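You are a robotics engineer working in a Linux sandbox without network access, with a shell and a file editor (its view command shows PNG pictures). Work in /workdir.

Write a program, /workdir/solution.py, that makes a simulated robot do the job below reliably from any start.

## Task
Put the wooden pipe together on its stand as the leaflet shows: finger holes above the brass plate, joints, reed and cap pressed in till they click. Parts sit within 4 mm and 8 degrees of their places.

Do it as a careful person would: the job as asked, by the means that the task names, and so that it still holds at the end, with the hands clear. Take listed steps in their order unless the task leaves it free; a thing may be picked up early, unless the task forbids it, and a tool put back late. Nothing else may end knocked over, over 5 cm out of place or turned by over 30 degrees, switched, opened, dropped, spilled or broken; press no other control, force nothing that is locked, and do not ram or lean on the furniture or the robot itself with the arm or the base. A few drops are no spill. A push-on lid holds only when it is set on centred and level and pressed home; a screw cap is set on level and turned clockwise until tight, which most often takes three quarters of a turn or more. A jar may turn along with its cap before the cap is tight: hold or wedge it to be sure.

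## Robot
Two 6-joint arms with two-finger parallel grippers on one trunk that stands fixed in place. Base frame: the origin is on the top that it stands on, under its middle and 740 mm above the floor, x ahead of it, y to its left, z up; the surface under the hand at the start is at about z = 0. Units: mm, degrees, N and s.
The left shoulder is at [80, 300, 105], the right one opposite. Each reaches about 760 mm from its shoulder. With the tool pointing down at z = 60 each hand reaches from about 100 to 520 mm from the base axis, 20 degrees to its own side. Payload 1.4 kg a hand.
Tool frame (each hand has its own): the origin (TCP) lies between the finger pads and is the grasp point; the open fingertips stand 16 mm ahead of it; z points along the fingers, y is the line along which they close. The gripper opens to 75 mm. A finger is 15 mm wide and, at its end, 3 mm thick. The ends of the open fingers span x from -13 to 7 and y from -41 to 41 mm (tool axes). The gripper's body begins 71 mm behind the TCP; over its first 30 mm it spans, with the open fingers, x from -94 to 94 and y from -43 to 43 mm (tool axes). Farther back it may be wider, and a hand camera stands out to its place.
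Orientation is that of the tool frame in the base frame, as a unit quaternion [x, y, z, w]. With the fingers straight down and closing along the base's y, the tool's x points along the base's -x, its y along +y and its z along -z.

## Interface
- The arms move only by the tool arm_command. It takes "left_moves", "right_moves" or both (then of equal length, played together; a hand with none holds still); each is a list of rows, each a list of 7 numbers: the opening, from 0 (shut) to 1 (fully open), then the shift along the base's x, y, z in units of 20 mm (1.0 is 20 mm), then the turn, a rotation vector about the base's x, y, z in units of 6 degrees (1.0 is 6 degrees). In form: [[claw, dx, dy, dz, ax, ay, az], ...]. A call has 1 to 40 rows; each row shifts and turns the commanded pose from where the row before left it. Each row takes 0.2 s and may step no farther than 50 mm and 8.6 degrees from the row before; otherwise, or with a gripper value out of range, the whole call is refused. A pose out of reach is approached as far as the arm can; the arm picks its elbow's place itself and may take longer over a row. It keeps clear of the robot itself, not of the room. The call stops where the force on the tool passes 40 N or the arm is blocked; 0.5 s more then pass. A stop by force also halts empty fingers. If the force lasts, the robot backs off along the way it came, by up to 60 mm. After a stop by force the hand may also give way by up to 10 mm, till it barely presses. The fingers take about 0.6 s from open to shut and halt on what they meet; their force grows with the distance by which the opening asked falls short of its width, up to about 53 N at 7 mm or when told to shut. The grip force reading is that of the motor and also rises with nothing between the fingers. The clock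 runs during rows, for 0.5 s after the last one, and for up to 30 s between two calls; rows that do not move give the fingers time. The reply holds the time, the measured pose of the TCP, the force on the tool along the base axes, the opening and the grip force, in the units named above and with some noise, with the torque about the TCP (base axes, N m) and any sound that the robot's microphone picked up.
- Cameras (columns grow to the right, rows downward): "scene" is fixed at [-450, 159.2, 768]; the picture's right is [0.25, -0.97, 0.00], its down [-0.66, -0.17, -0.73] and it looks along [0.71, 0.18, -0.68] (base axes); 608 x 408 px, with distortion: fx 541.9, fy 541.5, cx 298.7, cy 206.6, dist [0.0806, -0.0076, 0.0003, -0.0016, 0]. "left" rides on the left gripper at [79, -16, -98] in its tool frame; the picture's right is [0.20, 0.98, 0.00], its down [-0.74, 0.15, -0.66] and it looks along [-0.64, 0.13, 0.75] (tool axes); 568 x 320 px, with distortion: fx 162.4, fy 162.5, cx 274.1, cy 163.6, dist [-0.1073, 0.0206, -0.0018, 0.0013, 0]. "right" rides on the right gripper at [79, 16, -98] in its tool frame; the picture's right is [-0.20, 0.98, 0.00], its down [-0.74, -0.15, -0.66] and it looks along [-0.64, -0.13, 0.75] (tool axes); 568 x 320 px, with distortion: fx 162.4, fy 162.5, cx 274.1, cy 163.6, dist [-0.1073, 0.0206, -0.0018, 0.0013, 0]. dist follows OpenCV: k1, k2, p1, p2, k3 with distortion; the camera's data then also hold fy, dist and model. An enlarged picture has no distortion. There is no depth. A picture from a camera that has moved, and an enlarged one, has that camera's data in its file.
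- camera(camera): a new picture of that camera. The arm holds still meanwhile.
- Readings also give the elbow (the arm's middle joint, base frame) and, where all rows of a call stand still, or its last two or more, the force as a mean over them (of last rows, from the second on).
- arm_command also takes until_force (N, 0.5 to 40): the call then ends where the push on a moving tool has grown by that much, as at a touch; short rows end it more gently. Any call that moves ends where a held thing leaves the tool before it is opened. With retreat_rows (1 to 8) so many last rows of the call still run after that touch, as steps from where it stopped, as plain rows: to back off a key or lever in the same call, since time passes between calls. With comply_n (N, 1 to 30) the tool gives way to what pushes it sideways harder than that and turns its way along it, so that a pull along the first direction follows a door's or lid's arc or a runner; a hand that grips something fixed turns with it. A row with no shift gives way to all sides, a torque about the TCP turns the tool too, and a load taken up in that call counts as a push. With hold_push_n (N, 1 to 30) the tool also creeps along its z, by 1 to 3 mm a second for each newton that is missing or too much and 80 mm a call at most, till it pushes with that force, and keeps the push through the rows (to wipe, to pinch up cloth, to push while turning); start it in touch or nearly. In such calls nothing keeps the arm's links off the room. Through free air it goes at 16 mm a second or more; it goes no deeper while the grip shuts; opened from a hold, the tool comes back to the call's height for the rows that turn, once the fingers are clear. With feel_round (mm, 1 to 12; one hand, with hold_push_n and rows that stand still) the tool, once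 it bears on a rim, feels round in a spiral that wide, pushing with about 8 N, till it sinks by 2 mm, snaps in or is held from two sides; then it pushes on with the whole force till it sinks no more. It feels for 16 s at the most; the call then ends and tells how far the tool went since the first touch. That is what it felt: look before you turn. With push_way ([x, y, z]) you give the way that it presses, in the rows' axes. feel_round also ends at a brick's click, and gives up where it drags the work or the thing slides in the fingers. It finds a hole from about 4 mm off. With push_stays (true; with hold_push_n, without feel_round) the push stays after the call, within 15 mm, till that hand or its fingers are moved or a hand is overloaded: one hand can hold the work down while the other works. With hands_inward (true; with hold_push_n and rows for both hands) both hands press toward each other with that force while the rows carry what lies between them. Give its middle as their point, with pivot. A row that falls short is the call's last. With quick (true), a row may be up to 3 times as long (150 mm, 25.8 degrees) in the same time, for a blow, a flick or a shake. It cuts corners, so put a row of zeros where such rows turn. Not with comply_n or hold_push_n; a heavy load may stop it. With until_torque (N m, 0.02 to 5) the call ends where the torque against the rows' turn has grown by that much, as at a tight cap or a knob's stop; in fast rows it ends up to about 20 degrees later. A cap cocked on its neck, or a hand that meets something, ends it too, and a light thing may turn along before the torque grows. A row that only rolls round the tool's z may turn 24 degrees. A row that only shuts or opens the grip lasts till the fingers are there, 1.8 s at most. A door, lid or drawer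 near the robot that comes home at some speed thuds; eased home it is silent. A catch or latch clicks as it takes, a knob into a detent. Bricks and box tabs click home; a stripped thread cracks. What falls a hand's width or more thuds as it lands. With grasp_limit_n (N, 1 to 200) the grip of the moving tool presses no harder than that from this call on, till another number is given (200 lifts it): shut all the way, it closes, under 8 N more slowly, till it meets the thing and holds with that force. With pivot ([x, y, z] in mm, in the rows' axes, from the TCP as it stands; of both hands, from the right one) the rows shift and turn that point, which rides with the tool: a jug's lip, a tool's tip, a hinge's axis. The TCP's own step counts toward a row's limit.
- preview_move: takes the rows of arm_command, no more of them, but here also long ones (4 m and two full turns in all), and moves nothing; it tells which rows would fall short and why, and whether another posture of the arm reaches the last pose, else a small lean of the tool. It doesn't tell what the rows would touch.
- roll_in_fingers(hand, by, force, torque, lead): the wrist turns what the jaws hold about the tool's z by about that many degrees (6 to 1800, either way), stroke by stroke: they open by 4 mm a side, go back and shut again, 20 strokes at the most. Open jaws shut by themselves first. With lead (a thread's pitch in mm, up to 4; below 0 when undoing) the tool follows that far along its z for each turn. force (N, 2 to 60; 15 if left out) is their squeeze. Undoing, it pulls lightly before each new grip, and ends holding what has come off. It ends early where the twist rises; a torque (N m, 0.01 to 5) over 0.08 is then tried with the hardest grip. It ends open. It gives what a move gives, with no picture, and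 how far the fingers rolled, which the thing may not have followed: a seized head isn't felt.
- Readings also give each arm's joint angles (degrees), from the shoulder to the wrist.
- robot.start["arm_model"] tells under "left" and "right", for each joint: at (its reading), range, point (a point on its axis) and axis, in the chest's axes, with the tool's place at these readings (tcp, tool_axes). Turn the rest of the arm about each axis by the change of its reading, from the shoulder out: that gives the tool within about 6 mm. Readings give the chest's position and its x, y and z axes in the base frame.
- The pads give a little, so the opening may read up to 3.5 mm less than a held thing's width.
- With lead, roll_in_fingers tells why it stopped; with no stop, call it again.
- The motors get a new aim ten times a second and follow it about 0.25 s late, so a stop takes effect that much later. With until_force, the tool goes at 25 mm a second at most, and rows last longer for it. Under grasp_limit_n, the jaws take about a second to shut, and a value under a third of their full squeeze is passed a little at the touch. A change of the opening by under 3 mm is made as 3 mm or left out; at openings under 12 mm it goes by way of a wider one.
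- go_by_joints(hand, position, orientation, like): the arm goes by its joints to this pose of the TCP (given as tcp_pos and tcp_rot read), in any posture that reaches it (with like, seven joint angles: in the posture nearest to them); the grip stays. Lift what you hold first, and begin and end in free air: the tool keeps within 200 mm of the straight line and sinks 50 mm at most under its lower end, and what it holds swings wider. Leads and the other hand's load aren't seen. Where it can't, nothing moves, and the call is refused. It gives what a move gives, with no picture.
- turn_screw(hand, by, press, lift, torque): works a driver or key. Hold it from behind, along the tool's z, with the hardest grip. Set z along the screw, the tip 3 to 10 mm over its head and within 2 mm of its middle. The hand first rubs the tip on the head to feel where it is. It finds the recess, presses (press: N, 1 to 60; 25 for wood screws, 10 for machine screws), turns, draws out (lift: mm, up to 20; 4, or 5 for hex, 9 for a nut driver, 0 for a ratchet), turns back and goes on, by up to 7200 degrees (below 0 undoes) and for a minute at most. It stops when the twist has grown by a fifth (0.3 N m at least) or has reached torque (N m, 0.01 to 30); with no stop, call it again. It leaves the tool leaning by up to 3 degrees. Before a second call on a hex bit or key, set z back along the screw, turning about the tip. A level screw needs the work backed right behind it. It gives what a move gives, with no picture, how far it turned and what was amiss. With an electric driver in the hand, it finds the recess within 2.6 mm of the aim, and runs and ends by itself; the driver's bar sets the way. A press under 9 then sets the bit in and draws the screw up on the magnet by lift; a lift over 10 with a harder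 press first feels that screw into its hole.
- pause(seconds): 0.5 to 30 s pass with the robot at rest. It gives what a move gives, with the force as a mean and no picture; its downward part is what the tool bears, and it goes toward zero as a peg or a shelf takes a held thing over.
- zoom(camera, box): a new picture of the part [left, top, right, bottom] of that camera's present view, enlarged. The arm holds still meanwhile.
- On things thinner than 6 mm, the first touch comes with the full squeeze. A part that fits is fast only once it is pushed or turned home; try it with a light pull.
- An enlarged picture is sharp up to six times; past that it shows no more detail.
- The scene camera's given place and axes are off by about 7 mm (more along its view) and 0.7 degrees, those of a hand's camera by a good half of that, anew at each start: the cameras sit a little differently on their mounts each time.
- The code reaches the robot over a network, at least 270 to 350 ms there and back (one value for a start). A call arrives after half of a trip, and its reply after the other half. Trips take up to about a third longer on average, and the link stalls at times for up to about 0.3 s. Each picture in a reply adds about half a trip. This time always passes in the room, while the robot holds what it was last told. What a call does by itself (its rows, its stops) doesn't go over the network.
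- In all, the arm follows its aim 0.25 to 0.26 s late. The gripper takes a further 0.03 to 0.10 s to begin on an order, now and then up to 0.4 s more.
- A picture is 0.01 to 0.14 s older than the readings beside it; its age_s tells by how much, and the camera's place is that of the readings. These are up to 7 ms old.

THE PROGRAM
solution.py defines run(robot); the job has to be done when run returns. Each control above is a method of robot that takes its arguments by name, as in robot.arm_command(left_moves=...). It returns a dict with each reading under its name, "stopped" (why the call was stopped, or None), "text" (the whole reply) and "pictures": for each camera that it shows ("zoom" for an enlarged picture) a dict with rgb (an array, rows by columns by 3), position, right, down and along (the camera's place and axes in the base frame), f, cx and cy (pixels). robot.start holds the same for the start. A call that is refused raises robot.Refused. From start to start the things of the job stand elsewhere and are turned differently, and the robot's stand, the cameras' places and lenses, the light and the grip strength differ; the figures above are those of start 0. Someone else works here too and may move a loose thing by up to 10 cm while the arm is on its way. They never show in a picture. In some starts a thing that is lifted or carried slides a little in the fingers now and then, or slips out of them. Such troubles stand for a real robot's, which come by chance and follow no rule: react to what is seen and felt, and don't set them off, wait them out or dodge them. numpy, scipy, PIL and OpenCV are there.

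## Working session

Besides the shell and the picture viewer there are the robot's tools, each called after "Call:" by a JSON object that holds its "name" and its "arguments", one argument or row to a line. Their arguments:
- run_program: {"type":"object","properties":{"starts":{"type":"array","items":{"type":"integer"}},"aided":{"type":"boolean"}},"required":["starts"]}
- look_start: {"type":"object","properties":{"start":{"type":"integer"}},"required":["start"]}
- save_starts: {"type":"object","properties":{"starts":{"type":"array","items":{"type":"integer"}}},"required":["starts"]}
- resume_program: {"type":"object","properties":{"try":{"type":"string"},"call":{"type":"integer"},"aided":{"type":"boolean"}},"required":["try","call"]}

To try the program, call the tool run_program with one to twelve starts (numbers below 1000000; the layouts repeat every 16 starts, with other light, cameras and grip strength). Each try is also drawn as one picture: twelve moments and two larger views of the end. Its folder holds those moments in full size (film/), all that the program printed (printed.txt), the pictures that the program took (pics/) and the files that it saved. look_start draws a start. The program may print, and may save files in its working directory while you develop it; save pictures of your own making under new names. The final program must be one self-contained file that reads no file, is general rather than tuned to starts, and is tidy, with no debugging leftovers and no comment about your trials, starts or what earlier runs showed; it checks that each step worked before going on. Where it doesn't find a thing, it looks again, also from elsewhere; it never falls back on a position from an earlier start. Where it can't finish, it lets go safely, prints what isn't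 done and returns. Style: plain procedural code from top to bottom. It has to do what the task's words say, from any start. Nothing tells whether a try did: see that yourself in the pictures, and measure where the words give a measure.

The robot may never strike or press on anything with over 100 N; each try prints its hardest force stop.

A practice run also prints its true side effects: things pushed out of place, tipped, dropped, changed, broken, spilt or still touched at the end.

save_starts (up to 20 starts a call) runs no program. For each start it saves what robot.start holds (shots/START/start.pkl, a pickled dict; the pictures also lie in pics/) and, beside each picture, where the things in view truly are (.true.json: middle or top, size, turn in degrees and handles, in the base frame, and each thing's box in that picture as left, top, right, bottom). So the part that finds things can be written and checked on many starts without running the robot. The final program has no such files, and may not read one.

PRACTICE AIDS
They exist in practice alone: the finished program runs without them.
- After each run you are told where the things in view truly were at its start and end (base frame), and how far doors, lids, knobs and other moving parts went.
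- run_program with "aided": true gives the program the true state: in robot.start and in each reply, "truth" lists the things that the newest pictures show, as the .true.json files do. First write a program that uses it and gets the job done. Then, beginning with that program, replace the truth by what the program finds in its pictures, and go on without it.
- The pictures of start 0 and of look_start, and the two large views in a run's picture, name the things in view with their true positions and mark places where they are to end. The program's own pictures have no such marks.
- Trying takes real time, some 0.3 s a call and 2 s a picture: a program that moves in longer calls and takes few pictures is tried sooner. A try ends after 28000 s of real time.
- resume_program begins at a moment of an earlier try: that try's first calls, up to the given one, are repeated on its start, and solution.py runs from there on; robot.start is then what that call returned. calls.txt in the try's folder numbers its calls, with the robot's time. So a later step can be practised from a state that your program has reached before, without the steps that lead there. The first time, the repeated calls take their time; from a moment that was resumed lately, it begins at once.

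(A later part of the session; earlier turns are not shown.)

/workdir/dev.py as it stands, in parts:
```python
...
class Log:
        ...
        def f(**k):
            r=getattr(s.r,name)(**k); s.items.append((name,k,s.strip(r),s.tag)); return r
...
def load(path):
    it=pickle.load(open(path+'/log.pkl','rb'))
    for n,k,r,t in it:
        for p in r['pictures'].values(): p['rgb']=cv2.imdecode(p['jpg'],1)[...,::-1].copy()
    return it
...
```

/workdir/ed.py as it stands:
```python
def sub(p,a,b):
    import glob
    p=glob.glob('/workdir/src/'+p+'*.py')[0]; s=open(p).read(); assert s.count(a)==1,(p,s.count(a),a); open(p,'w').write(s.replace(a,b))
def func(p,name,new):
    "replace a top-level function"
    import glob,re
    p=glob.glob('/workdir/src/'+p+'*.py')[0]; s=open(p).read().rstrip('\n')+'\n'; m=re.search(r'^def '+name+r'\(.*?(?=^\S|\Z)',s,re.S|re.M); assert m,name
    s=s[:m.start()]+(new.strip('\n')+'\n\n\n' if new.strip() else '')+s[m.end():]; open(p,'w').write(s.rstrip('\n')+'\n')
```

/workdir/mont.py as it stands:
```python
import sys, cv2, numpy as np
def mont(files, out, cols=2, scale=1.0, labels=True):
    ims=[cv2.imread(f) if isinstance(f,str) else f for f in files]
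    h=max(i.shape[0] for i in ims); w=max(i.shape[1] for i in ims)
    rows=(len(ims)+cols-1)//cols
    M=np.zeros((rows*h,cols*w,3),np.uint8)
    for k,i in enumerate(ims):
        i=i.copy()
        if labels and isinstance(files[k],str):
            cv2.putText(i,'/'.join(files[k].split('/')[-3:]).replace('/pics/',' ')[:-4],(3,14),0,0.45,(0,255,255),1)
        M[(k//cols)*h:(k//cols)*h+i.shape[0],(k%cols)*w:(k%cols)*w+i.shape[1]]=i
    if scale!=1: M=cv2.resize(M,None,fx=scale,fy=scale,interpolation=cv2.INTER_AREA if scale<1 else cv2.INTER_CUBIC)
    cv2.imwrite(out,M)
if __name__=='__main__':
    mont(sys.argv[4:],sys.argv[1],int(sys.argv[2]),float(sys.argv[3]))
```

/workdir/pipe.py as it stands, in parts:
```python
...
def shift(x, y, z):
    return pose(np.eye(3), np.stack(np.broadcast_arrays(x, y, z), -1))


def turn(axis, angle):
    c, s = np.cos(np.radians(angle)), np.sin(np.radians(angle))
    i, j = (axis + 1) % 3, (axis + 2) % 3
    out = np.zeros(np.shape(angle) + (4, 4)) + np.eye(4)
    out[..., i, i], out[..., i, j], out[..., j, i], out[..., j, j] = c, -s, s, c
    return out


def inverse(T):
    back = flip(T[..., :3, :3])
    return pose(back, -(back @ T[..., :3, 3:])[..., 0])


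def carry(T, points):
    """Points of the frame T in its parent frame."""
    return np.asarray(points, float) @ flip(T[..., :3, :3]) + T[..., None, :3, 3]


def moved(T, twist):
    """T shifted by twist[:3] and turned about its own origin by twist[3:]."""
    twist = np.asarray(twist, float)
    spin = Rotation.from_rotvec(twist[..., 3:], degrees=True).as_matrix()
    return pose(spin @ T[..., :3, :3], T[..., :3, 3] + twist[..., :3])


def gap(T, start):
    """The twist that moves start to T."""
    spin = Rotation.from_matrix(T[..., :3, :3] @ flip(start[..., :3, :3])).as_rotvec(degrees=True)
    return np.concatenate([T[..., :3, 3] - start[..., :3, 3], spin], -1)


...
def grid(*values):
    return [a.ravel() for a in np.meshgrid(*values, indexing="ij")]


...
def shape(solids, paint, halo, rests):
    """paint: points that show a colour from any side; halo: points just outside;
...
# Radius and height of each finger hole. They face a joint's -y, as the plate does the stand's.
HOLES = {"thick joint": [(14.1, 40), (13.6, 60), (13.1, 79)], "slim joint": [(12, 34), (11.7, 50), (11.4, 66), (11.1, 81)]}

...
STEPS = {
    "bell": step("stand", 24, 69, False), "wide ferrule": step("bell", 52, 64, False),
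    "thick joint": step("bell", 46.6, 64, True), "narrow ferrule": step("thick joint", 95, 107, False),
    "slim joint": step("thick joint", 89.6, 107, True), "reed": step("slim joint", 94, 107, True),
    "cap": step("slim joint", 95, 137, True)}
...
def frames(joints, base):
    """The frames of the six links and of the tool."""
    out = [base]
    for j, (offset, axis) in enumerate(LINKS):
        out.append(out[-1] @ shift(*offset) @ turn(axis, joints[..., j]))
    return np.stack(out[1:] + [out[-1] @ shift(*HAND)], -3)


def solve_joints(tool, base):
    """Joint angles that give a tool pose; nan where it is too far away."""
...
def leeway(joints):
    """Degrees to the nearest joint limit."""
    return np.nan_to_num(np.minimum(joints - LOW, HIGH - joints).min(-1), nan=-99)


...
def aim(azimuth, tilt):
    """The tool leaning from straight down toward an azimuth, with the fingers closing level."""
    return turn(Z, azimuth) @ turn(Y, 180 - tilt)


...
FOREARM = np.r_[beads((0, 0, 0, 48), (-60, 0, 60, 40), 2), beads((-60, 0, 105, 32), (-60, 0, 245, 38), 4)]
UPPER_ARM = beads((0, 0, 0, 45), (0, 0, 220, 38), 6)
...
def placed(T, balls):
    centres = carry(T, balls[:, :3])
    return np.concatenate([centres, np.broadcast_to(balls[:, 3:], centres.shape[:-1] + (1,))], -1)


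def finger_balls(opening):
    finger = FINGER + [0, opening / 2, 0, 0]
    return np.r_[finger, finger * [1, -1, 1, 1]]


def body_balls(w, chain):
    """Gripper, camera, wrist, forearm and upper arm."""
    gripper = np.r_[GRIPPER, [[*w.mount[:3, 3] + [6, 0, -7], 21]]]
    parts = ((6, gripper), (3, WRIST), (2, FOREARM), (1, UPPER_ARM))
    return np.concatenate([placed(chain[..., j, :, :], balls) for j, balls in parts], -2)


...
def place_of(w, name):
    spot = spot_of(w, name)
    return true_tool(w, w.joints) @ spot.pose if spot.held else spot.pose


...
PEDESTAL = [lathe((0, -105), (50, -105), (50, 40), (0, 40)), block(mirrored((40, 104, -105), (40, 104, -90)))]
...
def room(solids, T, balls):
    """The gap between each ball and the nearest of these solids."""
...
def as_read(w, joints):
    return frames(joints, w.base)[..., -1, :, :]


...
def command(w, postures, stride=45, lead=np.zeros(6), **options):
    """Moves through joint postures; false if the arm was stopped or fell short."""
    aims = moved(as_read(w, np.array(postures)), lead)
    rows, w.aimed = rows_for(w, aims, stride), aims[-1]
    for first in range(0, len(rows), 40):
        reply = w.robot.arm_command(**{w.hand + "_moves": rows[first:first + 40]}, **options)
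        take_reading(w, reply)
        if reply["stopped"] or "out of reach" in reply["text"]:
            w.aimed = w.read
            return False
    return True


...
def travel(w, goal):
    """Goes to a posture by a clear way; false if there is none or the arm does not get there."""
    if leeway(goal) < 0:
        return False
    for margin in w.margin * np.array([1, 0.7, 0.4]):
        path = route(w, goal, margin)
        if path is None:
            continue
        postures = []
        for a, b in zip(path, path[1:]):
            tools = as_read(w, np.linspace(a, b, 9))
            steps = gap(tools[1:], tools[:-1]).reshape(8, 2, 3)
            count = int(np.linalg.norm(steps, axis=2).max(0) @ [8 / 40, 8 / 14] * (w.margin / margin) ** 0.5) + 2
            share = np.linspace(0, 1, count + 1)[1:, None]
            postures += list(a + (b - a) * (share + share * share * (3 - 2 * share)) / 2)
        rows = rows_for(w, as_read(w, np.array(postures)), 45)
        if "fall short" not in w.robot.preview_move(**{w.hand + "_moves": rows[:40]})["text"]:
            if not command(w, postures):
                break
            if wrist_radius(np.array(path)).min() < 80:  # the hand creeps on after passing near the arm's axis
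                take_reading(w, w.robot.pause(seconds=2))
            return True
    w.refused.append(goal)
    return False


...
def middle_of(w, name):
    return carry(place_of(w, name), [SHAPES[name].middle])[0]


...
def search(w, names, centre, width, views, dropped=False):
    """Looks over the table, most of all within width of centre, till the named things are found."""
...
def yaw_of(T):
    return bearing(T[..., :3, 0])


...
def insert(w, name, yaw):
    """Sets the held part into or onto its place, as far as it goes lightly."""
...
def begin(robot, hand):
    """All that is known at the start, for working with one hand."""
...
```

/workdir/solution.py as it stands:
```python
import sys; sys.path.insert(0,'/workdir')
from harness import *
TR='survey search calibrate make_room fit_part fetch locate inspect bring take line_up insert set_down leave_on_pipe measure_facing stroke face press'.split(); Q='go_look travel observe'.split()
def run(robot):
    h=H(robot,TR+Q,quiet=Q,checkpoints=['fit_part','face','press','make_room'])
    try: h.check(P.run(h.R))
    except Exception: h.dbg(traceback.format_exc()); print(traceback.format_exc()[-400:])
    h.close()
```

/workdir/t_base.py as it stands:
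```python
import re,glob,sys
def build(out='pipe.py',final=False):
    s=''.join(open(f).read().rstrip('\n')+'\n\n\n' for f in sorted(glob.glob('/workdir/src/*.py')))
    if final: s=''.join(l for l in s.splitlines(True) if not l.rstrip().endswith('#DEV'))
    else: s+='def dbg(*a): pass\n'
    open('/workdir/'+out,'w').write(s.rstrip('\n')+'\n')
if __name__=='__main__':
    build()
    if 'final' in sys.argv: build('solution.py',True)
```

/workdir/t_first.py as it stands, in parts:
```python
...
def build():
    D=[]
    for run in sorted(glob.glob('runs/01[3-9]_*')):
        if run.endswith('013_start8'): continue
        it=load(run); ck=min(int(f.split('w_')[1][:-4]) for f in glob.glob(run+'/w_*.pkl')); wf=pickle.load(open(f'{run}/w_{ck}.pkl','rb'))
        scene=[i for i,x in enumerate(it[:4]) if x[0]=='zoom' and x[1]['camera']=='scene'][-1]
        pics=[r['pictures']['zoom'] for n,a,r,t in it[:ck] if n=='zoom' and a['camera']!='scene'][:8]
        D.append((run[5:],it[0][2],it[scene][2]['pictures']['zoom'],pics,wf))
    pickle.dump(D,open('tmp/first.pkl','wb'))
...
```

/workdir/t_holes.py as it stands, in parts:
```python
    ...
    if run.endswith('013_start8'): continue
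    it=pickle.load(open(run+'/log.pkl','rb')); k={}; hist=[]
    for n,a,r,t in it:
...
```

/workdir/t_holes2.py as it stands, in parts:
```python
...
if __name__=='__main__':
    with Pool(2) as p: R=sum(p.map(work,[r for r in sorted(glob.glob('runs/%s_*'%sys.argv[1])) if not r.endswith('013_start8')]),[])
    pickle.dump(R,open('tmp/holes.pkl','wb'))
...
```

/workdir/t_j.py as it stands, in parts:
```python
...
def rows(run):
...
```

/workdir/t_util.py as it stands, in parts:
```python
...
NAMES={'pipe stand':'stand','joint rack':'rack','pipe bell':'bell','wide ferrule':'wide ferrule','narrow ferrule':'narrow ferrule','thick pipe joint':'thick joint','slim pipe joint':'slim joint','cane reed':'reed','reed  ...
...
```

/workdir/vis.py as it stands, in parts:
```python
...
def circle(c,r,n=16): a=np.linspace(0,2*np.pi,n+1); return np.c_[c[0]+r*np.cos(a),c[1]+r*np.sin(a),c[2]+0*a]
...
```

```bash
cd /workdir && export OMP_NUM_THREADS=1 && python3 - <<'E'
from ed import *
sub('b_','''HOLES = {"thick joint": [(14.1, 40), (13.6, 60), (13.1, 79)], "slim joint": [(12, 34), (11.7, 50), (11.4, 66), (11.1, 81)]}''','''HOLES = {"thick joint": [(13.85, 40), (13.35, 60), (12.85, 79)],
         "slim joint": [(11.4, 34), (11.1, 50), (10.8, 66), (10.5, 81)]}''')
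E
python3 t_base.py; cat > t_lean.py <<'E'
"estimated against true offset of the parts from the stand's axis at each checkpoint"
from t_util import *
import glob,re
for run in sorted(glob.glob('runs/%s_*'%sys.argv[1]),key=lambda r:int(r.split('start')[1])):
    it=pickle.load(open(run+'/log.pkl','rb')); k={}; hist=[]
    for n,a,r,t in it:
        for x in r.get('truth') or []: k={**k,NAMES[x['name']]:x}
        hist.append(k)
    out=[]
    for c in sorted(int(f.split('w_')[1][:-4]) for f in glob.glob(run+'/w_*.pkl')):
        w=pickle.load(open(f'{run}/w_{c}.pkl','rb')); top=[n for n in STEPS if n in w.clicked and n in w.things]
        if not top or c>=len(hist): continue
        n=top[-1]; t=hist[c]; S=place_of(w,'stand'); e=(turn(Z,t['stand']['yaw'])@inverse(S)@[*middle_of(w,n),1])[:2]; e2=turn(Z,t['stand']['yaw']-yaw_of(S))[:2,:2]@(middle_of(w,n)-S[:3,3])[:2]
        tr=np.subtract(t[n]['centre'],t['stand']['centre'])[:2]
        s='%s %s/%s'%(n[:2],tr,e2-tr)
        if not out or out[-1]!=s: out.append(s)
    print(run[9:],*out)
E
python3 t_lean.py 013 | sed 's/\[ /[/g; s/  */ /g' | cut -c1-330
```

```text
start0 th [0.0 0.0]/[0.2 0.6] th [0.0 0.0]/[0.0 0.4] th [2.0 0.0]/[-1.9 0.7] th [2.0 0.0]/[-1.7 0.7] sl [4.0 1.0]/[0.0 0.3] sl [5.0 1.0]/[-0.8 0.8] sl [5.0 1.0]/[-0.9 0.8] re [9.0 0.0]/[-1.2 -0.1] re [7.0 -1.0]/[0.1 1.3] ca [5.0 -2.0]/[-0.7 2.0]
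start1 th [1.0 0.0]/[-0.8 0.9] th [1.0 0.0]/[-1.0 0.8]
start2 th [-1.0 0.0]/[-0.9 1.0] th [-1.0 0.0]/[-0.4 0.4] th [0.0 0.0]/[-1.3 0.3] th [0.0 0.0]/[-1.0 0.5] sl [-1.0 0.0]/[0.8 1.5] re [-2.0 4.0]/[-0.5 0.8] re [-1.0 4.0]/[-1.3 0.4]
start3 th [0.0 2.0]/[-1.7 -0.6] th [0.0 2.0]/[-1.7 -0.3] th [0.0 1.0]/[-1.0 0.3] th [0.0 1.0]/[-1.3 0.5] th [0.0 1.0]/[-1.1 0.4] th [0.0 1.0]/[-0.9 0.1] th [1.0 1.0]/[-2.0 -0.1] th [1.0 1.0]/[-1.8 0.0] sl [-1.0 2.0]/[-0.8 0.1] re [2.0 2.0]/[-0.9 -0.1] ca [3.0 3.0]/[-0.5 -0.2]
start4 th [0.0 2.0]/[-1.3 -0.5] th [0.0 2.0]/[-1.3 -0.4] th [1.0 2.0]/[-2.1 -0.2] th [1.0 2.0]/[-2.2 -0.4] sl [0.0 1.0]/[-1.8 -0.6] sl [2.0 1.0]/[-2.4 -0.6] sl [3.0 2.0]/[-3.4 -1.6] sl [3.0 2.0]/[-3.4 -1.5] sl [3.0 2.0]/[-3.5 -1.5] sl [2.0 2.0]/[-2.5 -1.5] sl [4.0 4.0]/[-4.5 -3.5] sl [3.0 4.0]/[-3.5 -3.4] sl [2.0 3.0]/[-2.5 -2.4
start5 th [0.0 1.0]/[-1.3 0.6] th [0.0 1.0]/[-1.4 0.4] th [-1.0 1.0]/[-0.3 0.6] th [-1.0 1.0]/[-0.2 0.6] sl [-3.0 1.0]/[-1.1 0.1] re [0.0 -7.0]/[-1.3 0.4] ca [-1.0 -1.0]/[-1.7 0.1]
start6 th [-2.0 1.0]/[0.0 0.6] th [-2.0 1.0]/[-0.1 0.4] th [-1.0 1.0]/[-1.1 -0.0] th [-1.0 1.0]/[-0.5 -0.2] sl [-2.0 0.0]/[-0.0 -0.4] re [-1.0 -1.0]/[0.1 -0.0] ca [-2.0 -1.0]/[0.7 0.1]
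start7 th [-1.0 1.0]/[0.1 0.5] th [-1.0 1.0]/[0.1 0.2] th [-1.0 1.0]/[0.0 -0.0] th [0.0 1.0]/[-0.5 -0.1] sl [-2.0 -1.0]/[-0.9 1.1] re [1.0 0.0]/[0.0 0.3] ca [0.0 -1.0]/[-0.3 0.1] ca [0.0 -1.0]/[-0.5 0.0]
start8
start9 th [-3.0 0.0]/[-0.4 -0.0] th [-3.0 0.0]/[-0.2 -0.3] th [-1.0 1.0]/[-2.3 -1.2] th [-1.0 1.0]/[-0.5 0.3] sl [-3.0 0.0]/[0.2 0.4] sl [-3.0 0.0]/[-0.0 0.4] sl [-2.0 1.0]/[-0.2 1.0] sl [-2.0 1.0]/[-1.2 0.1] sl [-2.0 1.0]/[0.6 0.3] re [1.0 1.0]/[-0.6 0.0] re [1.0 1.0]/[-0.4 -0.0]
start10 th [0.0 1.0]/[-1.8 0.2] th [-1.0 1.0]/[-0.2 1.1] th [1.0 1.0]/[-2.1 0.9] th [1.0 2.0]/[-1.1 0.2] sl [2.0 1.0]/[-0.5 0.2] sl [5.0 2.0]/[-2.8 0.1] re [8.0 2.0]/[0.2 0.2] ca [6.0 1.0]/[-0.2 -0.3] ca [5.0 4.0]/[0.7 -3.4]
start11 th [0.0 -1.0]/[-1.1 -0.3] th [0.0 -1.0]/[-1.0 -0.4] th [1.0 -1.0]/[-1.8 -0.6] th [1.0 -1.0]/[-1.7 -0.6] sl [-2.0 -1.0]/[-0.8 -0.6] sl [-1.0 -1.0]/[-1.6 -1.0] sl [-1.0 0.0]/[-1.7 -2.0] re [-2.0 -1.0]/[-0.4 -0.1] ca [0.0 -1.0]/[0.4 -0.7]
```

```bash
cd /workdir && grep -n -E "plan|TEXT|gripped|fit_part" runs/013_start1/trace.txt | tail -32 | cut -c1-260; grep -h TEXT runs/013_start*/trace.txt | sed 's/^.*TEXT//; s/[0-9.]\+/N/g' | sort | uniq -c | sort -rn | cut -c1-220
```

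```text
121:  71  136.6 CHECKPOINT 71 fit_part
122:  71  136.6 fit_part(bell)
134:  77  147.2     plan bell -3.27 pick -1.68 put -1.59 spin 50 az 310 tilt 52.50 roll 0 h 42 feasible 273 139
140:  85  158.7         gripped 32.30 [ 1.3 -0.1  0.2 -0.4  0.2 -0.2]
185: 126  209.9 CHECKPOINT 126 fit_part
186: 126  209.9 fit_part(wide ferrule)
198: 132  221.5     plan wide ferrule -0.97 pick -0.67 put -0.30 spin 10 az 310 tilt 30.00 roll 0 h 8 feasible 53 155
204: 142  236.7         gripped 32.30 [-0.5  0.2 -0.4  0.1  0.0 -0.1]
236: 172  272.7 CHECKPOINT 172 fit_part
237: 172  272.7 fit_part(thick joint)
253: 178  279.8     plan thick joint -2.10 pick -0.74 put -0.73 spin 151.71 az 310 tilt 82.50 roll 0 h 82 feasible 66 588
259: 187  294.5         gripped 26.60 [ 0.5 -0.2 -0.4 -0.3 -0.0  0.3]
302: 223  344.8         gripped 26.20 [-0.3  0.4  0.1  0.0 -0.2 -0.2]
313: 240  376.8         gripped 26.60 [ 0.2  0.2 -0.1 -0.1  0.2 -0.2]
333: 261  411.2       gripped 26.60 [-0.1 -0.5  0.1  0.2  0.1 -0.0]
340: 268  420.2     TEXT heard: snap
356: 277  435.6 CHECKPOINT 277 fit_part
357: 277  435.6 fit_part(narrow ferrule)
369: 283  448.1     plan narrow ferrule -inf pick -inf put -inf spin 0 az 0 tilt 0.00 roll 0 h 8 feasible 39 123
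385: 293  465.2     plan narrow ferrule -inf pick -inf put -inf spin 0 az 0 tilt 0.00 roll 0 h 8 feasible 39 123
403: 307  489.5     plan narrow ferrule -inf pick -inf put -inf spin 0 az 0 tilt 0.00 roll 0 h 8 feasible 39 123
421: 321  512.7     plan narrow ferrule -inf pick -inf put -inf spin 0 az 0 tilt 0.00 roll 0 h 8 feasible 40 123
439: 335  535.5     plan narrow ferrule -inf pick -inf put -inf spin 0 az 0 tilt 0.00 roll 0 h 8 feasible 40 123
457: 349  556.8     plan narrow ferrule -inf pick -inf put -inf spin 0 az 0 tilt 0.00 roll 0 h 8 feasible 40 123
475: 363  579.2     plan narrow ferrule -inf pick -inf put -inf spin 0 az 0 tilt 0.00 roll 0 h 8 feasible 40 123
493: 377  602.3     plan narrow ferrule -inf pick -inf put -inf spin 0 az 0 tilt 0.00 roll 0 h 8 feasible 40 123
     39  heard: snap
      1  stopped in row N (right hand): the held thing left the tool; the commanded pose is now the measured one
      1  heard: thud
```

```bash
cd /workdir && export OMP_NUM_THREADS=1 && sed -n 357,404p runs/013_start1/trace.txt | cut -c1-170; python3 - <<'E'
from t_util import *
it=pickle.load(open('runs/013_start1/log.pkl','rb'))
for i in range(284,308):
    n,a,r,t=it[i]
    if n in('preview_move',) or (n=='arm_command' and ('reach' in r['text'] or r['stopped'])): print(i,n,r['text'][:330].replace('\n',' / '))
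for i in range(284,308):
    n,a,r,t=it[i]
    if n=='arm_command': print(i,r['left_tcp_pos'],np.array(r['left_joint angles']),len(a['left_moves']))
E
```

```text
 277  435.6 fit_part(narrow ferrule)
 277  435.6   fetch(narrow ferrule)
 277  435.6     locate(narrow ferrule)
 277  435.6       inspect(narrow ferrule)
 279  440.6           travel([ 16.8 -45.6 145.8  59.6  -8.4  47.0]) -> True
 279  440.6         go_look([150.4 344.6   5.6],145.65,fn) -> True
 280  440.6         recheck narrow ferrule hand 1.39 1.39 313 surprise 7.21 [-0.5 -0.2 -0.1  0.0  0.1 -0.0]
 282  448.1           travel([ 20.6 -43.0 140.2  58.7   4.8 -24.9]) -> True
 282  448.1         go_look([149.9 344.5   5.6],145.65,fn) -> True
 283  448.1         recheck narrow ferrule hand 1.40 1.41 257 surprise 3.99 [-0.2 -0.3 -0.1 -0.1  0.0  0.0]
 283  448.1        -> True
 283  448.1      -> True
 283  448.1     plan narrow ferrule -inf pick -inf put -inf spin 0 az 0 tilt 0.00 roll 0 h 8 feasible 39 123
 283  448.1     relay -2.82 T[348.6 377.7   0.0]
 283  448.1     bring(narrow ferrule,<ns>)
 283  448.1       take(narrow ferrule,T[ 0.8 -0.6 19.5])
 287  451.0         travel([ 40.4 -29.9 140.2  72.8  -1.3 -36.6]) -> False
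 287  451.0        -> False
 287  451.0     locate(narrow ferrule)
 287  451.0       inspect(narrow ferrule)
 289  457.3           travel([ 17.8 -46.4 150.4  54.7  -0.4  51.5]) -> True
 289  457.3         go_look([149.7 344.1   5.5],145.65,fn) -> True
 290  457.3         recheck narrow ferrule hand 1.39 1.39 332 surprise 0.46 [-0.1 -0.1 -0.0 -0.0  0.0  0.0]
 292  465.2           travel([ 18.2 -47.0 149.6  56.5 -16.8 -38.0]) -> True
 292  465.2         go_look([149.6 344.1   5.5],145.65,fn) -> True
 293  465.2         recheck narrow ferrule hand 1.48 1.48 320 surprise 3.25 [-0.2 -0.0 -0.0  0.0  0.1 -0.0]
 293  465.2        -> True
 293  465.2      -> True
 293  465.2     plan narrow ferrule -inf pick -inf put -inf spin 0 az 0 tilt 0.00 roll 0 h 8 feasible 39 123
 293  465.2     relay -3.81 T[273.6 186.2   0.0]
 293  465.2     bring(narrow ferrule,<ns>)
 293  465.2       take(narrow ferrule,T[-2.3 -0.9 19.3])
 296  475.2         travel([ -0.9 -23.4 138.8  73.7  -5.3  42.0]) -> True
 297  475.2         recheck narrow ferrule hand 1.30 1.30 457 surprise 1.09 [ 0.0  0.1  0.0 -0.0  0.0 -0.0]
 298  475.2         recheck narrow ferrule scene 1.48 1.48 187 surprise 0.49 [ 0.0 -0.0 -0.0 -0.0  0.0  0.0]
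 301  481.1        -> False
 301  481.1     locate(narrow ferrule)
 301  481.1       inspect(narrow ferrule)
 303  483.9           travel([ 22.9 -22.1 138.2  66.6   0.3  43.9]) -> True
 303  483.9         go_look([149.5 344.0   5.5],145.65,fn) -> True
 304  483.9         recheck narrow ferrule hand 1.44 1.44 348 surprise 2.35 [ 0.0 -0.0 -0.0  0.0  0.0  0.0]
 306  489.5           travel([ 25.9 -27.8 139.6  61.0   1.2 -23.9]) -> True
 306  489.5         go_look([149.5 344.0   5.5],145.65,fn) -> True
 307  489.5         recheck narrow ferrule hand 1.42 1.42 314 surprise 1.66 [ 0.1  0.1 -0.0  0.0 -0.0  0.0]
 307  489.5        -> True
 307  489.5      -> True
 307  489.5     plan narrow ferrule -inf pick -inf put -inf spin 0 az 0 tilt 0.00 roll 0 h 8 feasible 39 123
 307  489.5     relay -3.75 T[377.7 272.8   0.0]
285 preview_move left hand would fall short: row 7 (row 7: the arm would meet the robot's body; short by 7.0 mm and 4.0 degrees; no clear posture reaches the last pose from here; it does with the tool turned by [-15.0, 3.0, 1.0] degrees about the base axes)
286 preview_move left hand would fall short: row 8 (row 8: the arm would meet the robot's body; short by 6.0 mm and 4.0 degrees; no clear posture reaches the last pose from here; it does with the tool turned by [-15.0, 3.0, 1.0] degrees about the base axes)
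287 preview_move left hand would fall short: row 10 (row 10: the arm would meet the robot's body; short by 4.0 mm and 3.0 degrees; no clear posture reaches the last pose from here; it does with the tool turned by [-15.0, 3.0, 1.0] degrees about the base axes)
288 preview_move every row is in reach
291 preview_move every row is in reach
295 preview_move every row is in reach
299 arm_command t: 477.5 / left_tcp_pos: [153.8, 344.1, 63.8] / left_tcp_rot: [0.367, 0.926, 0.017, -0.089] / left_ft_force: [0.1, 0.2, 1.1] / left_moment: [0.02, -0.01, 0.04] / left_width: 45.6 / left_grasp_force: 0.0 / left_joint angles: [0.7, -23.2, 0.0, 139.6, 72.5, 95.5, -42.1] / left_elbow: [-24.1, 300.9, 348.1] / left hand out of reach, approached as far 
302 preview_move every row is in reach
305 preview_move every row is in reach
284 [212.6, 322.3, 91.9] [-20.0 -42.9   0.0 140.4  58.6  85.8  25.4] 2
289 [185.5, 378.1, 50.8] [-17.8 -46.4   0.0 150.8  54.1  90.6 -51.7] 19
292 [179.9, 363.1, 50.8] [-18.2 -46.0   0.0 149.7  55.9 106.9  37.9] 27
294 [179.8, 363.0, 50.6] [-18.2 -46.0   0.0 149.7  55.9 106.9  37.9] 2
296 [153.6, 344.2, 66.6] [  0.9 -23.8   0.0 139.2  73.2  95.6 -42.1] 28
299 [153.8, 344.1, 63.8] [  0.7 -23.2   0.0 139.6  72.5  95.5 -42.1] 2
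300 [153.9, 344.2, 63.8] [  0.7 -23.2   0.0 139.6  72.5  95.5 -42.1] 2
301 [157.5, 340.4, 107.5] [  2.2 -23.7   0.0 129.9  82.9  95.4 -40.9] 8
303 [162.2, 376.8, 57.4] [-22.9 -21.9   0.0 138.1  66.7  90.1 -44.3] 7
306 [191.6, 340.6, 60.4] [-26.3 -28.0   0.0 139.7  61.0  88.4  23.0] 18
```

```bash
cd /workdir && cat > solution.py <<'E'
import sys; sys.path.insert(0,'/workdir')
import numpy as np, pickle
import pipe as P
from pipe import *
def run(robot):
    w=begin(robot,'left'); rng=np.random.default_rng(0); out=[]
    while len(out)<450:
        az=rng.uniform(-100,100); r=rng.uniform(40,150); z=rng.uniform(5,160)
        end=shift(60,300,0)@turn(Z,az)@shift(r,0,z)@turn(X,rng.normal(0,10))@aim(0,rng.uniform(-35,45))@turn(Z,rng.uniform(-110,110))
        first=shift(*(turn(Z,az)[:3,:3]@[110,0,50]))@end
        J=solve_joints(moved(first,np.linspace(0,1,25)[:,None]*gap(end,first)),w.base)
        ok=leeway(J)>1; n=len(J) if ok.all() else int(np.argmin(ok))
        if n<14: continue
        J=np.r_[np.linspace(w.joints,J[0],14)[1:-1],J[:n]]; T=as_read(w,J); rows=[]
        for a,b in zip([w.aimed,*T],T):
            s=gap(b,a); rows.append([1.0,*(s[:3]/20).tolist(),*(s[3:]/6).tolist()])
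        try: out.append((J,robot.preview_move(left_moves=rows)['text']))
        except robot.Refused as e: out.append((J,'REFUSED '+str(e)))
    pickle.dump(out,open('probe.pkl','wb'))
E
```

```text
(no output)
```

Call:
{"name": "run_program", "arguments": {
  "starts": [1],
  "aided": true
}}

```text
start 1: the program ran to its end; ended at 155 s after 450 calls; force stops 0; side effects: none; picture: runs/014_start1/film.png
truly, at the start (base frame, mm): pipe stand middle [402.0, 575.0, 34.0], turned 90.0 degrees; pipe bell middle [368.0, 230.0, 32.0], turned -168.0 degrees; wide ferrule middle [572.0, 417.0, 6.0], turned 179.0 degrees; narrow ferrule middle [145.0, 347.0, 6.0], turned -37.0 degrees; thick pipe joint middle [236.0, 436.0, 15.0], turned 35.0 degrees; slim pipe joint middle [138.0, 113.0, 61.0], turned -147.0 degrees; reed cap middle [237.0, 293.0, 12.0], turned -134.0 degrees; leaflet middle [524.0, 63.0, 133.0], turned -138.0 degrees; joint rack middle [138.0, 113.0, 12.0], turned -112.0 degrees
truly, at the end (base frame, mm): pipe stand middle [402.0, 575.0, 34.0], turned 90.0 degrees; pipe bell middle [368.0, 230.0, 32.0], turned -168.0 degrees; wide ferrule middle [572.0, 417.0, 6.0], turned 179.0 degrees; narrow ferrule middle [145.0, 347.0, 6.0], turned -37.0 degrees; thick pipe joint middle [236.0, 436.0, 15.0], turned 35.0 degrees; slim pipe joint middle [138.0, 113.0, 61.0], turned -147.0 degrees; reed cap middle [237.0, 293.0, 12.0], turned -134.0 degrees; leaflet middle [524.0, 63.0, 133.0], turned -138.0 degrees; joint rack middle [138.0, 113.0, 12.0], turned -112.0 degrees
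```

```bash
cd /workdir && export OMP_NUM_THREADS=1 && cat > t_self.py <<'E'
"self-collision model against the robot's previews"
from t_util import *
import re,collections
O=pickle.load(open('runs/014_start1/probe.pkl','rb'))
st=pickle.load(open('shots/1/start.pkl','rb')); st.setdefault('text',''); w=begin(SimpleNamespace(start=st),'left'); w.errors=w.errors*0
good,bad=[],[]; why=collections.Counter()
for J,t in O:
    m=re.search(r'row (\d+): ([^;]*);',t); why[m[2] if m else t[:40]]+=1
    if not m: good+=list(J[12:]) if 'every' in t else []; continue
    k=int(m[1])-1
    if 'body' in m[2] and k>12: bad.append(J[k]); good+=list(J[12:k])
good,bad=np.array(good),np.array(bad)
def own(joints):
    chain=frames(joints,w.base); balls=np.concatenate([placed(chain[:,-1],finger_balls(75)),body_balls(w,chain)],1); own=balls[:,:-len(UPPER_ARM)-len(FOREARM)]
    sh=(own[...,:3]-chain[:,1,None,:3,3])@chain[:,1,:3,:3]; sh[...,2]-=np.clip(sh[...,2],0,240)
    return room(PEDESTAL,w.base,own),np.linalg.norm(sh,axis=-1)-38-own[...,3],own
if __name__=='__main__':
    print(why,len(good),len(bad))
    for nm,J in(('bad',bad),('good',good)):
        a,b,_=own(J); print(nm,np.percentile(np.minimum(a.min(1),b.min(1)),[0,2,10,50,90,98,100]))
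    a,b,B=own(bad); g=np.minimum(a.min(1),b.min(1))
    for k in np.argsort(-g)[:40]: print(bad[k],'ped %.0f ball %d at'%(a[k].min(),a[k].argmin()),(B[k,a[k].argmin(),:3]-w.base[:3,3])@turn(Z,bad[k,0])[:3,:3],'upper %.0f ball %d'%(b[k].min(),b[k].argmin()))
E
python3 t_self.py
```

```text
Counter({"the arm would meet the robot's body": 354, 'every row is in reach': 96}) 7408 336
bad [-21.6 -18.7 -13.6  -2.6   8.7  23.3  39.4]
good [-19.6  -6.6   4.2  33.9  75.5 102.9 135.3]
[-71.0 -12.3 131.0  72.0   8.8  58.8] ped 41 ball 25 at [102.1  -6.6 -46.6] upper 39 ball 43
[106.2  -5.5 130.8  72.2  15.0 -36.8] ped 35 ball 2 at [103.1 -37.7 -52.2] upper 42 ball 18
[ 97.9  -9.9 130.6  70.0   5.2 -24.4] ped 33 ball 2 at [119.0   4.3 -54.8] upper 47 ball 64
[-60.8 -15.8 133.5  73.5  16.9 -18.0] ped 39 ball 9 at [ 92.4 -20.7 -24.4] upper 32 ball 15
[-74.1 -15.0 132.3  76.7 -13.7 -85.5] ped 30 ball 21 at [97.5 -3.4 32.9] upper 26 ball 18
[ 67.5 -25.4 139.5  63.8  -5.0 -39.3] ped 26 ball 0 at [101.8  15.5 -61.9] upper 32 ball 21
[118.5 -17.1 135.9  70.0  16.3 -48.7] ped 30 ball 21 at [ 96.5 -18.3  21.3] upper 26 ball 21
[ 39.4  -5.1 135.5  70.3 -10.8 -45.3] ped 22 ball 2 at [ 82.4  35.0 -65.2] upper 31 ball 18
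[-63.8 -42.9 154.2  45.4  14.2 -55.1] ped 22 ball 12 at [118.9 -46.3 -60.6] upper 32 ball 21
[ 37.4  -5.3 135.6  70.5  -5.7 -28.7] ped 21 ball 2 at [ 83.4  34.5 -66.3] upper 32 ball 64
[-48.1  -6.4 131.1  71.8  10.4  36.3] ped 21 ball 64 at [ 76.4  51.3  65.3] upper 22 ball 64
[ 99.3 -41.3 152.4  46.1  -2.5 -59.1] ped 21 ball 12 at [126.2  -8.1 -61.7] upper 33 ball 21
[ 45.3 -21.1 140.4  66.2  -4.1 -31.7] ped 20 ball 2 at [ 91.1  26.8 -67.5] upper 27 ball 18
[117.5 -47.1 155.1  45.6  20.1 -44.7] ped 19 ball 66 at [111.1  -0.0  94.8] upper 32 ball 21
[-43.6 -43.2 157.3  48.1  38.2 -41.5] ped 18 ball 66 at [ 110.1    0.0   76.7] upper 27 ball 55
[-71.1 -20.2 135.6  76.1   7.7  94.6] ped 19 ball 47 at [ 87.5   1.4  31.7] upper 18 ball 44
[ 91.2 -31.5 137.7  69.1  11.2  69.6] ped 18 ball 46 at [85.9 -8.6 31.1] upper 17 ball 46
[-85.1 -50.0 151.8  50.7   1.6  44.8] ped 17 ball 64 at [ 41.9  77.7   9.5] upper 22 ball 64
[109.0 -45.6 154.9  44.3  -1.9 -57.3] ped 17 ball 12 at [126.4  -7.8 -65.2] upper 33 ball 21
[-123.6  -37.3  152.2   52.8  -14.2   76.0] ped 17 ball 36 at [108.8  54.2 -67.3] upper 21 ball 47
[-65.4 -24.8 138.0  68.5   7.4  62.9] ped 21 ball 46 at [88.6 -8.8 22.2] upper 17 ball 46
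[ 86.5 -43.4 155.4  42.3  12.6 -32.3] ped 17 ball 12 at [129.4 -18.0 -69.9] upper 33 ball 63
[ 46.7   4.6 131.0  70.9  -7.6 -17.8] ped 16 ball 2 at [101.4  50.0 -71.1] upper 19 ball 64
[-112.0  -25.4  142.6   65.4  -12.5   77.1] ped 23 ball 47 at [ 88.4  21.1   6.4] upper 16 ball 47
[ 63.8 -38.0 140.7  64.9  -7.3 -32.8] ped 15 ball 63 at [ 54.4 -48.7  58.3] upper 31 ball 64
[ 98.5 -55.3 155.8  52.5   4.2 -87.0] ped 15 ball 57 at [100.8  -2.0  75.5] upper 14 ball 22
[ 45.5 -21.5 137.5  75.3  -5.2 -30.1] ped 13 ball 0 at [ 59.8  26.3 -43.0] upper 12 ball 12
[-68.7 -44.3 151.4  56.6  13.8 -77.8] ped 18 ball 22 at [ 83.0 -24.1  -9.8] upper 12 ball 22
[-20.3 -44.4 153.3  54.1   8.5 -36.4] ped 15 ball 21 at [ 82.8   9.0 -24.0] upper 12 ball 21
[ 71.1  -3.5 129.6  72.8   3.1  -6.2] ped 22 ball 64 at [ 74.8 -33.6  82.9] upper 10 ball 64
[ 79.1 -12.5 138.1  63.6   9.8 -32.3] ped 10 ball 2 at [104.3 -17.4 -78.0] upper 36 ball 21
[123.2 -41.3 145.4  61.0  12.6 -42.0] ped 17 ball 21 at [84.8 -4.4  7.1] upper 9 ball 21
[-50.3 -55.1 151.2  55.9  18.9 -43.3] ped 16 ball 21 at [ 82.5 -17.4  -1.7] upper 9 ball 21
[ 52.8 -30.2 144.5  60.8  -4.2 -27.0] ped 9 ball 64 at [ 40.2 -68.8  33.5] upper 18 ball 64
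[ 59.7 -28.7 142.7  64.9   7.2  53.2] ped 15 ball 46 at [ 81.0 -19.5   8.8] upper 9 ball 46
[ 16.0 -37.9 143.9  68.4  26.4 -12.8] ped 16 ball 21 at [84.0 -4.6  6.8] upper 9 ball 21
[-93.5 -44.8 143.3  63.5  10.7  65.2] ped 12 ball 46 at [ 79.5 -12.4  21.5] upper 8 ball 46
[  2.0 -40.3 150.9  57.4  -4.8 -41.8] ped 13 ball 21 at [ 76.5  27.7 -13.9] upper 8 ball 21
[  0.7 -31.5 140.5  72.8   2.8 -21.8] ped 13 ball 64 at [ 15.7 -66.3  74.1] upper 8 ball 15
[-97.6 -34.2 128.2  83.5  -4.2  33.0] ped 8 ball 43 at [ 69.9 -13.8  61.9] upper 9 ball 25
```

```bash
cd /workdir && export OMP_NUM_THREADS=1 && cat > t_self2.py <<'E'
from t_self import *
from scipy.optimize import minimize
# the last good and first bad of each probe, and goods near them
a,b,_=own(good); good=good[np.minimum(a.min(1),b.min(1))<60]
J=np.r_[good,bad]; y=np.r_[np.ones(len(good)),-np.ones(len(bad))]; wt=np.where(y>0,1,5.)
C=frames(J,w.base)
# single-pair search: a point fixed in link j against a capsule fixed in link k
def seg(p,a,b):
    d=b-a; t=np.clip((p-a)@d/(d@d),0,1); return np.linalg.norm(p-a-t[:,None]*d,axis=1)
U=inverse(C[:,1])@C[:,6]; B=inverse(C[:,0])@C[:,6]; W=inverse(C[:,0])@C[:,4]
P_=np.column_stack(grid(np.arange(-100,101,20),[-50,0,50],np.arange(-200,21,20)))
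res=[]
for nm,T,sg in(('upper',U,([0,0,0],[0,0,240])),('base',B,([0,0,-105],[0,0,20]))):
    for p in P_:
        d=seg(carry(T,[p])[:,0],np.array(sg[0],float),np.array(sg[1],float)); thr=np.percentile(d[y>0],0.15)
        res.append(((d[y<0]<thr).sum(),nm,p,thr))
res.sort(key=lambda r:-r[0])
for r in res[:12]: print(r)
print(len(bad))
for j in range(1,4): print(j,np.percentile(good[:,j],[0,1,50,99,100]),np.percentile(bad[:,j],[0,10,50,90,100]))
# pitch-plane picture
im=np.full((800,900,3),255,np.uint8)
for j,c in((good,(0,160,0)),(bad,(0,0,255))):
    for q in j: cv2.circle(im,(int((q[2]-100)*11),int(790-(q[3]-10)*9.5)),2,c,-1)
cv2.imwrite('tmp/m.png',im)
E
python3 t_self2.py
```

```text
(np.int64(41), 'upper', array([  0,  50, -60]), np.float64(59.852569248785024))
(np.int64(34), 'upper', array([-40,   0, -60]), np.float64(106.71393626254576))
(np.int64(34), 'upper', array([  0, -50, -60]), np.float64(61.16872698712999))
(np.int64(31), 'upper', array([  0,  50, -40]), np.float64(56.35122530895853))
(np.int64(29), 'upper', array([-20,  50, -60]), np.float64(66.01861624307199))
(np.int64(23), 'upper', array([-60,   0, -60]), np.float64(111.70132709623286))
(np.int64(22), 'upper', array([-80,   0, -60]), np.float64(117.26800271644524))
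(np.int64(22), 'upper', array([  0,  50, -20]), np.float64(52.94288232017108))
(np.int64(20), 'upper', array([  0,  50, -80]), np.float64(54.98575027008227))
(np.int64(20), 'base', array([-40,   0, -80]), np.float64(113.92109624193068))
(np.int64(20), 'base', array([  0,  50, -80]), np.float64(63.66947733000346))
(np.int64(19), 'upper', array([  0, -50, -40]), np.float64(56.45201464537))
336
1 [-77.9 -66.2 -30.8  10.4  20.6] [-80.2 -60.7 -38.5 -15.2   4.6]
2 [ 100.3  110.1  131.6  162.4  170.3] [ 128.1  132.2  141.0  153.4  170.8]
3 [ 12.1  30.2  67.3  85.9  87.0] [ 24.1  49.0  65.6  81.3  86.9]
```

View /workdir/tmp/m.png

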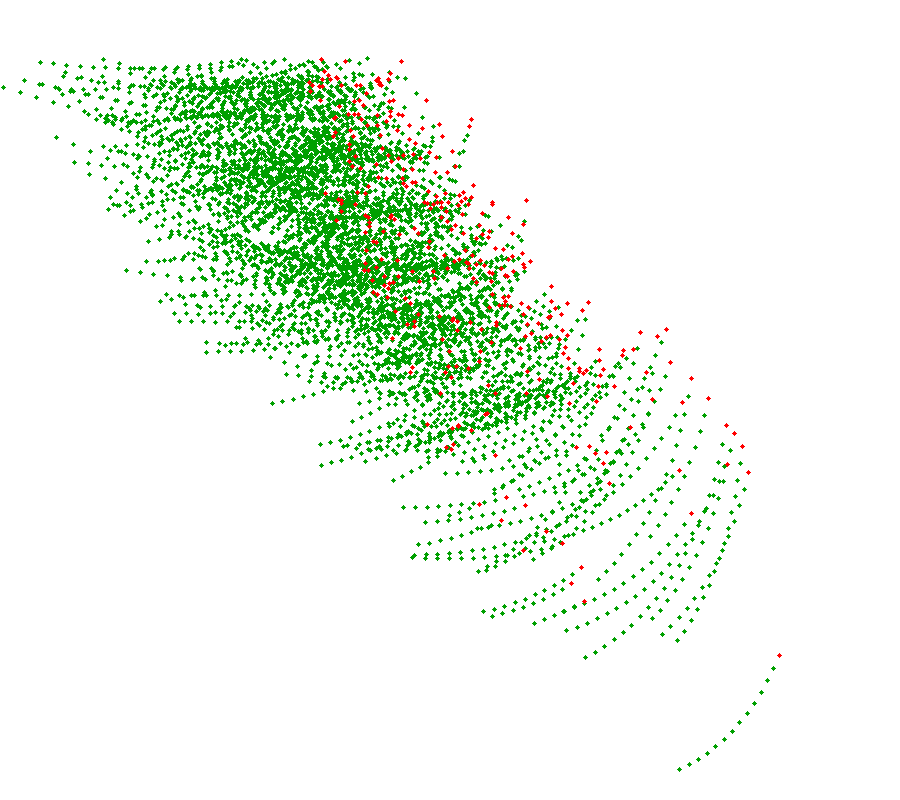

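```bash
cd /workdir && export OMP_NUM_THREADS=1 && cat > t_self2.py <<'E'
from t_self import *
from scipy.optimize import minimize
a,b,_=own(good); good=good[np.minimum(a.min(1),b.min(1))<60][::2]
J=np.r_[good,bad]; y=np.r_[np.ones(len(good)),-np.ones(len(bad))]; wt=np.where(y>0,1,4.)
C=frames(J,w.base); _,up,B=own(J); up=up; at=B[...,:3]-w.base[:3,3]; rad=B[...,3]
isf=np.arange(B.shape[1])<2*len(FINGER)
def gaps(p):
    R,top,px,py,pz,ur,ur2=p
    cyl=np.maximum(np.hypot(at[...,0],at[...,1])-R,at[...,2]-top)-rad
    pl=np.max([abs(at[...,0])-px,abs(at[...,1])-py,at[...,2]-pz],0)-rad
    return np.array([cyl.min(1),pl.min(1),(up-np.where(isf,ur,ur2)).min(1)])
def loss(p): return (wt*np.logaddexp(0,-y*gaps(p).min(0)/3)).sum()
p0=[50,40,40,104,-90,0,0]; r=minimize(loss,[55,40,50,120,-60,0,0],method='Nelder-Mead',options=dict(maxfev=700,initial_simplex=np.array([55,40,50,120,-60,0,0])+np.r_[np.zeros((1,7)),np.eye(7)*10]))
for p in(p0,r.x):
    g=gaps(p); m=g.min(0); print(np.array(p,float),loss(p),'bad',np.percentile(m[y<0],[10,50,90,98,100]),'good',np.percentile(m[y>0],[0,1,5]),'bad>3:',(m[y<0]>3).sum(),'good<3',(m[y>0]<3).sum(),len(good),np.bincount(g.argmin(0)[y<0]))
for k in np.where(y<0)[0][np.argsort(-m[y<0])[:25]]: print(J[k],g[:,k])
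print(own(np.array([[-.7,-23.2,139.6,72.5,-5.5,42.1]]))[0].min(),own(np.array([[-.7,-23.2,139.6,72.5,-5.5,42.1]]))[1].min())
E
python3 t_self2.py
```

```text
[ 50.0  40.0  40.0 104.0 -90.0   0.0   0.0] 2155.833682880343 bad [-13.6  -2.6   8.7  23.3  39.4] good [-17.5 -10.1  -2.7] bad>3: 87 good<3 326 2970 [ 155   26  155]
[ 30.7  36.5  38.6 105.0 -47.0   8.9   2.2] 892.3359095320181 bad [-12.6  -5.7   0.2   2.5   4.8] good [-14.7  -8.3  -2.6] bad>3: 5 good<3 375 2970 [   2   58  276]
[-92.1 -46.7 147.6  35.2   3.5  17.9] [ 33.2  33.3   4.8]
[ 35.3  -5.9 140.3  57.4 -27.1  17.3] [ 25.8   7.8   4.8]
[ 78.9 -48.5 149.8  51.5   0.6  36.1] [ 19.9   3.9   4.4]
[-50.0 -43.7 153.0  53.8 -23.5  26.9] [ 12.9   9.1   3.5]
[-23.2 -45.5 152.9  33.4 -15.0  21.2] [ 27.6  19.0   3.3]
[-20.3 -44.4 153.3  54.1   8.5 -36.4] [ 34.5  24.2   2.9]
[ 35.4 -36.5 151.2  36.0   3.8  25.2] [ 27.4  10.4   2.7]
[  8.8 -46.5 144.7  71.6 -32.9 -49.4] [ 16.2  12.3   2.4]
[  0.2 -53.7 154.6  53.6  19.8  47.2] [ 17.9   8.2   2.4]
[ 45.4 -48.4 153.6  46.2 -38.3  21.4] [ 12.4   9.5   2.3]
[-61.0 -23.5 141.7  48.4 -18.9  15.9] [ 22.1  18.1   2.2]
[ -9.6 -22.3 137.7  58.8 -10.3  19.2] [ 13.7  74.4   2.0]
[ 20.1 -14.1 142.6  54.4 -11.9  23.5] [ 20.8  57.0   2.0]
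[-74.2 -33.1 141.3  65.6   1.5 -18.6] [ 12.1   1.9   7.2]
[-66.5 -33.7 144.6  57.1 -16.5  24.7] [ 9.8  7.3  1.8]
[-41.3 -57.7 143.7  56.2  -9.3  26.5] [  3.7  51.7   1.8]
[-85.1 -50.0 151.8  50.7   1.6  44.8] [ 34.4   1.7  14.6]
[121.5 -68.0 147.6  60.0  18.6 -30.6] [ 21.2  19.0   1.6]
[-78.4 -33.2 137.7  59.4  -8.1  20.3] [  5.0  24.7   1.6]
[-62.5 -36.5 147.8  40.0 -11.3 -12.4] [ 28.9  22.0   1.5]
[ 75.8 -38.8 153.1  29.9  25.3  10.4] [ 25.5   2.7   1.3]
[ 25.5 -59.6 150.5  60.7 -17.8 -37.3] [ 17.3  13.6   1.3]
[-71.1 -20.2 135.6  76.1   7.7  94.6] [ 38.7   1.3   8.7]
[  5.3 -34.3 154.4  52.4  -1.9 -51.9] [ 25.3  15.2   1.2]
[-79.1 -44.9 144.1  49.5 -10.1  23.6] [ 13.0  34.0   1.1]
6.213840788212011 -0.9750491165944553
```

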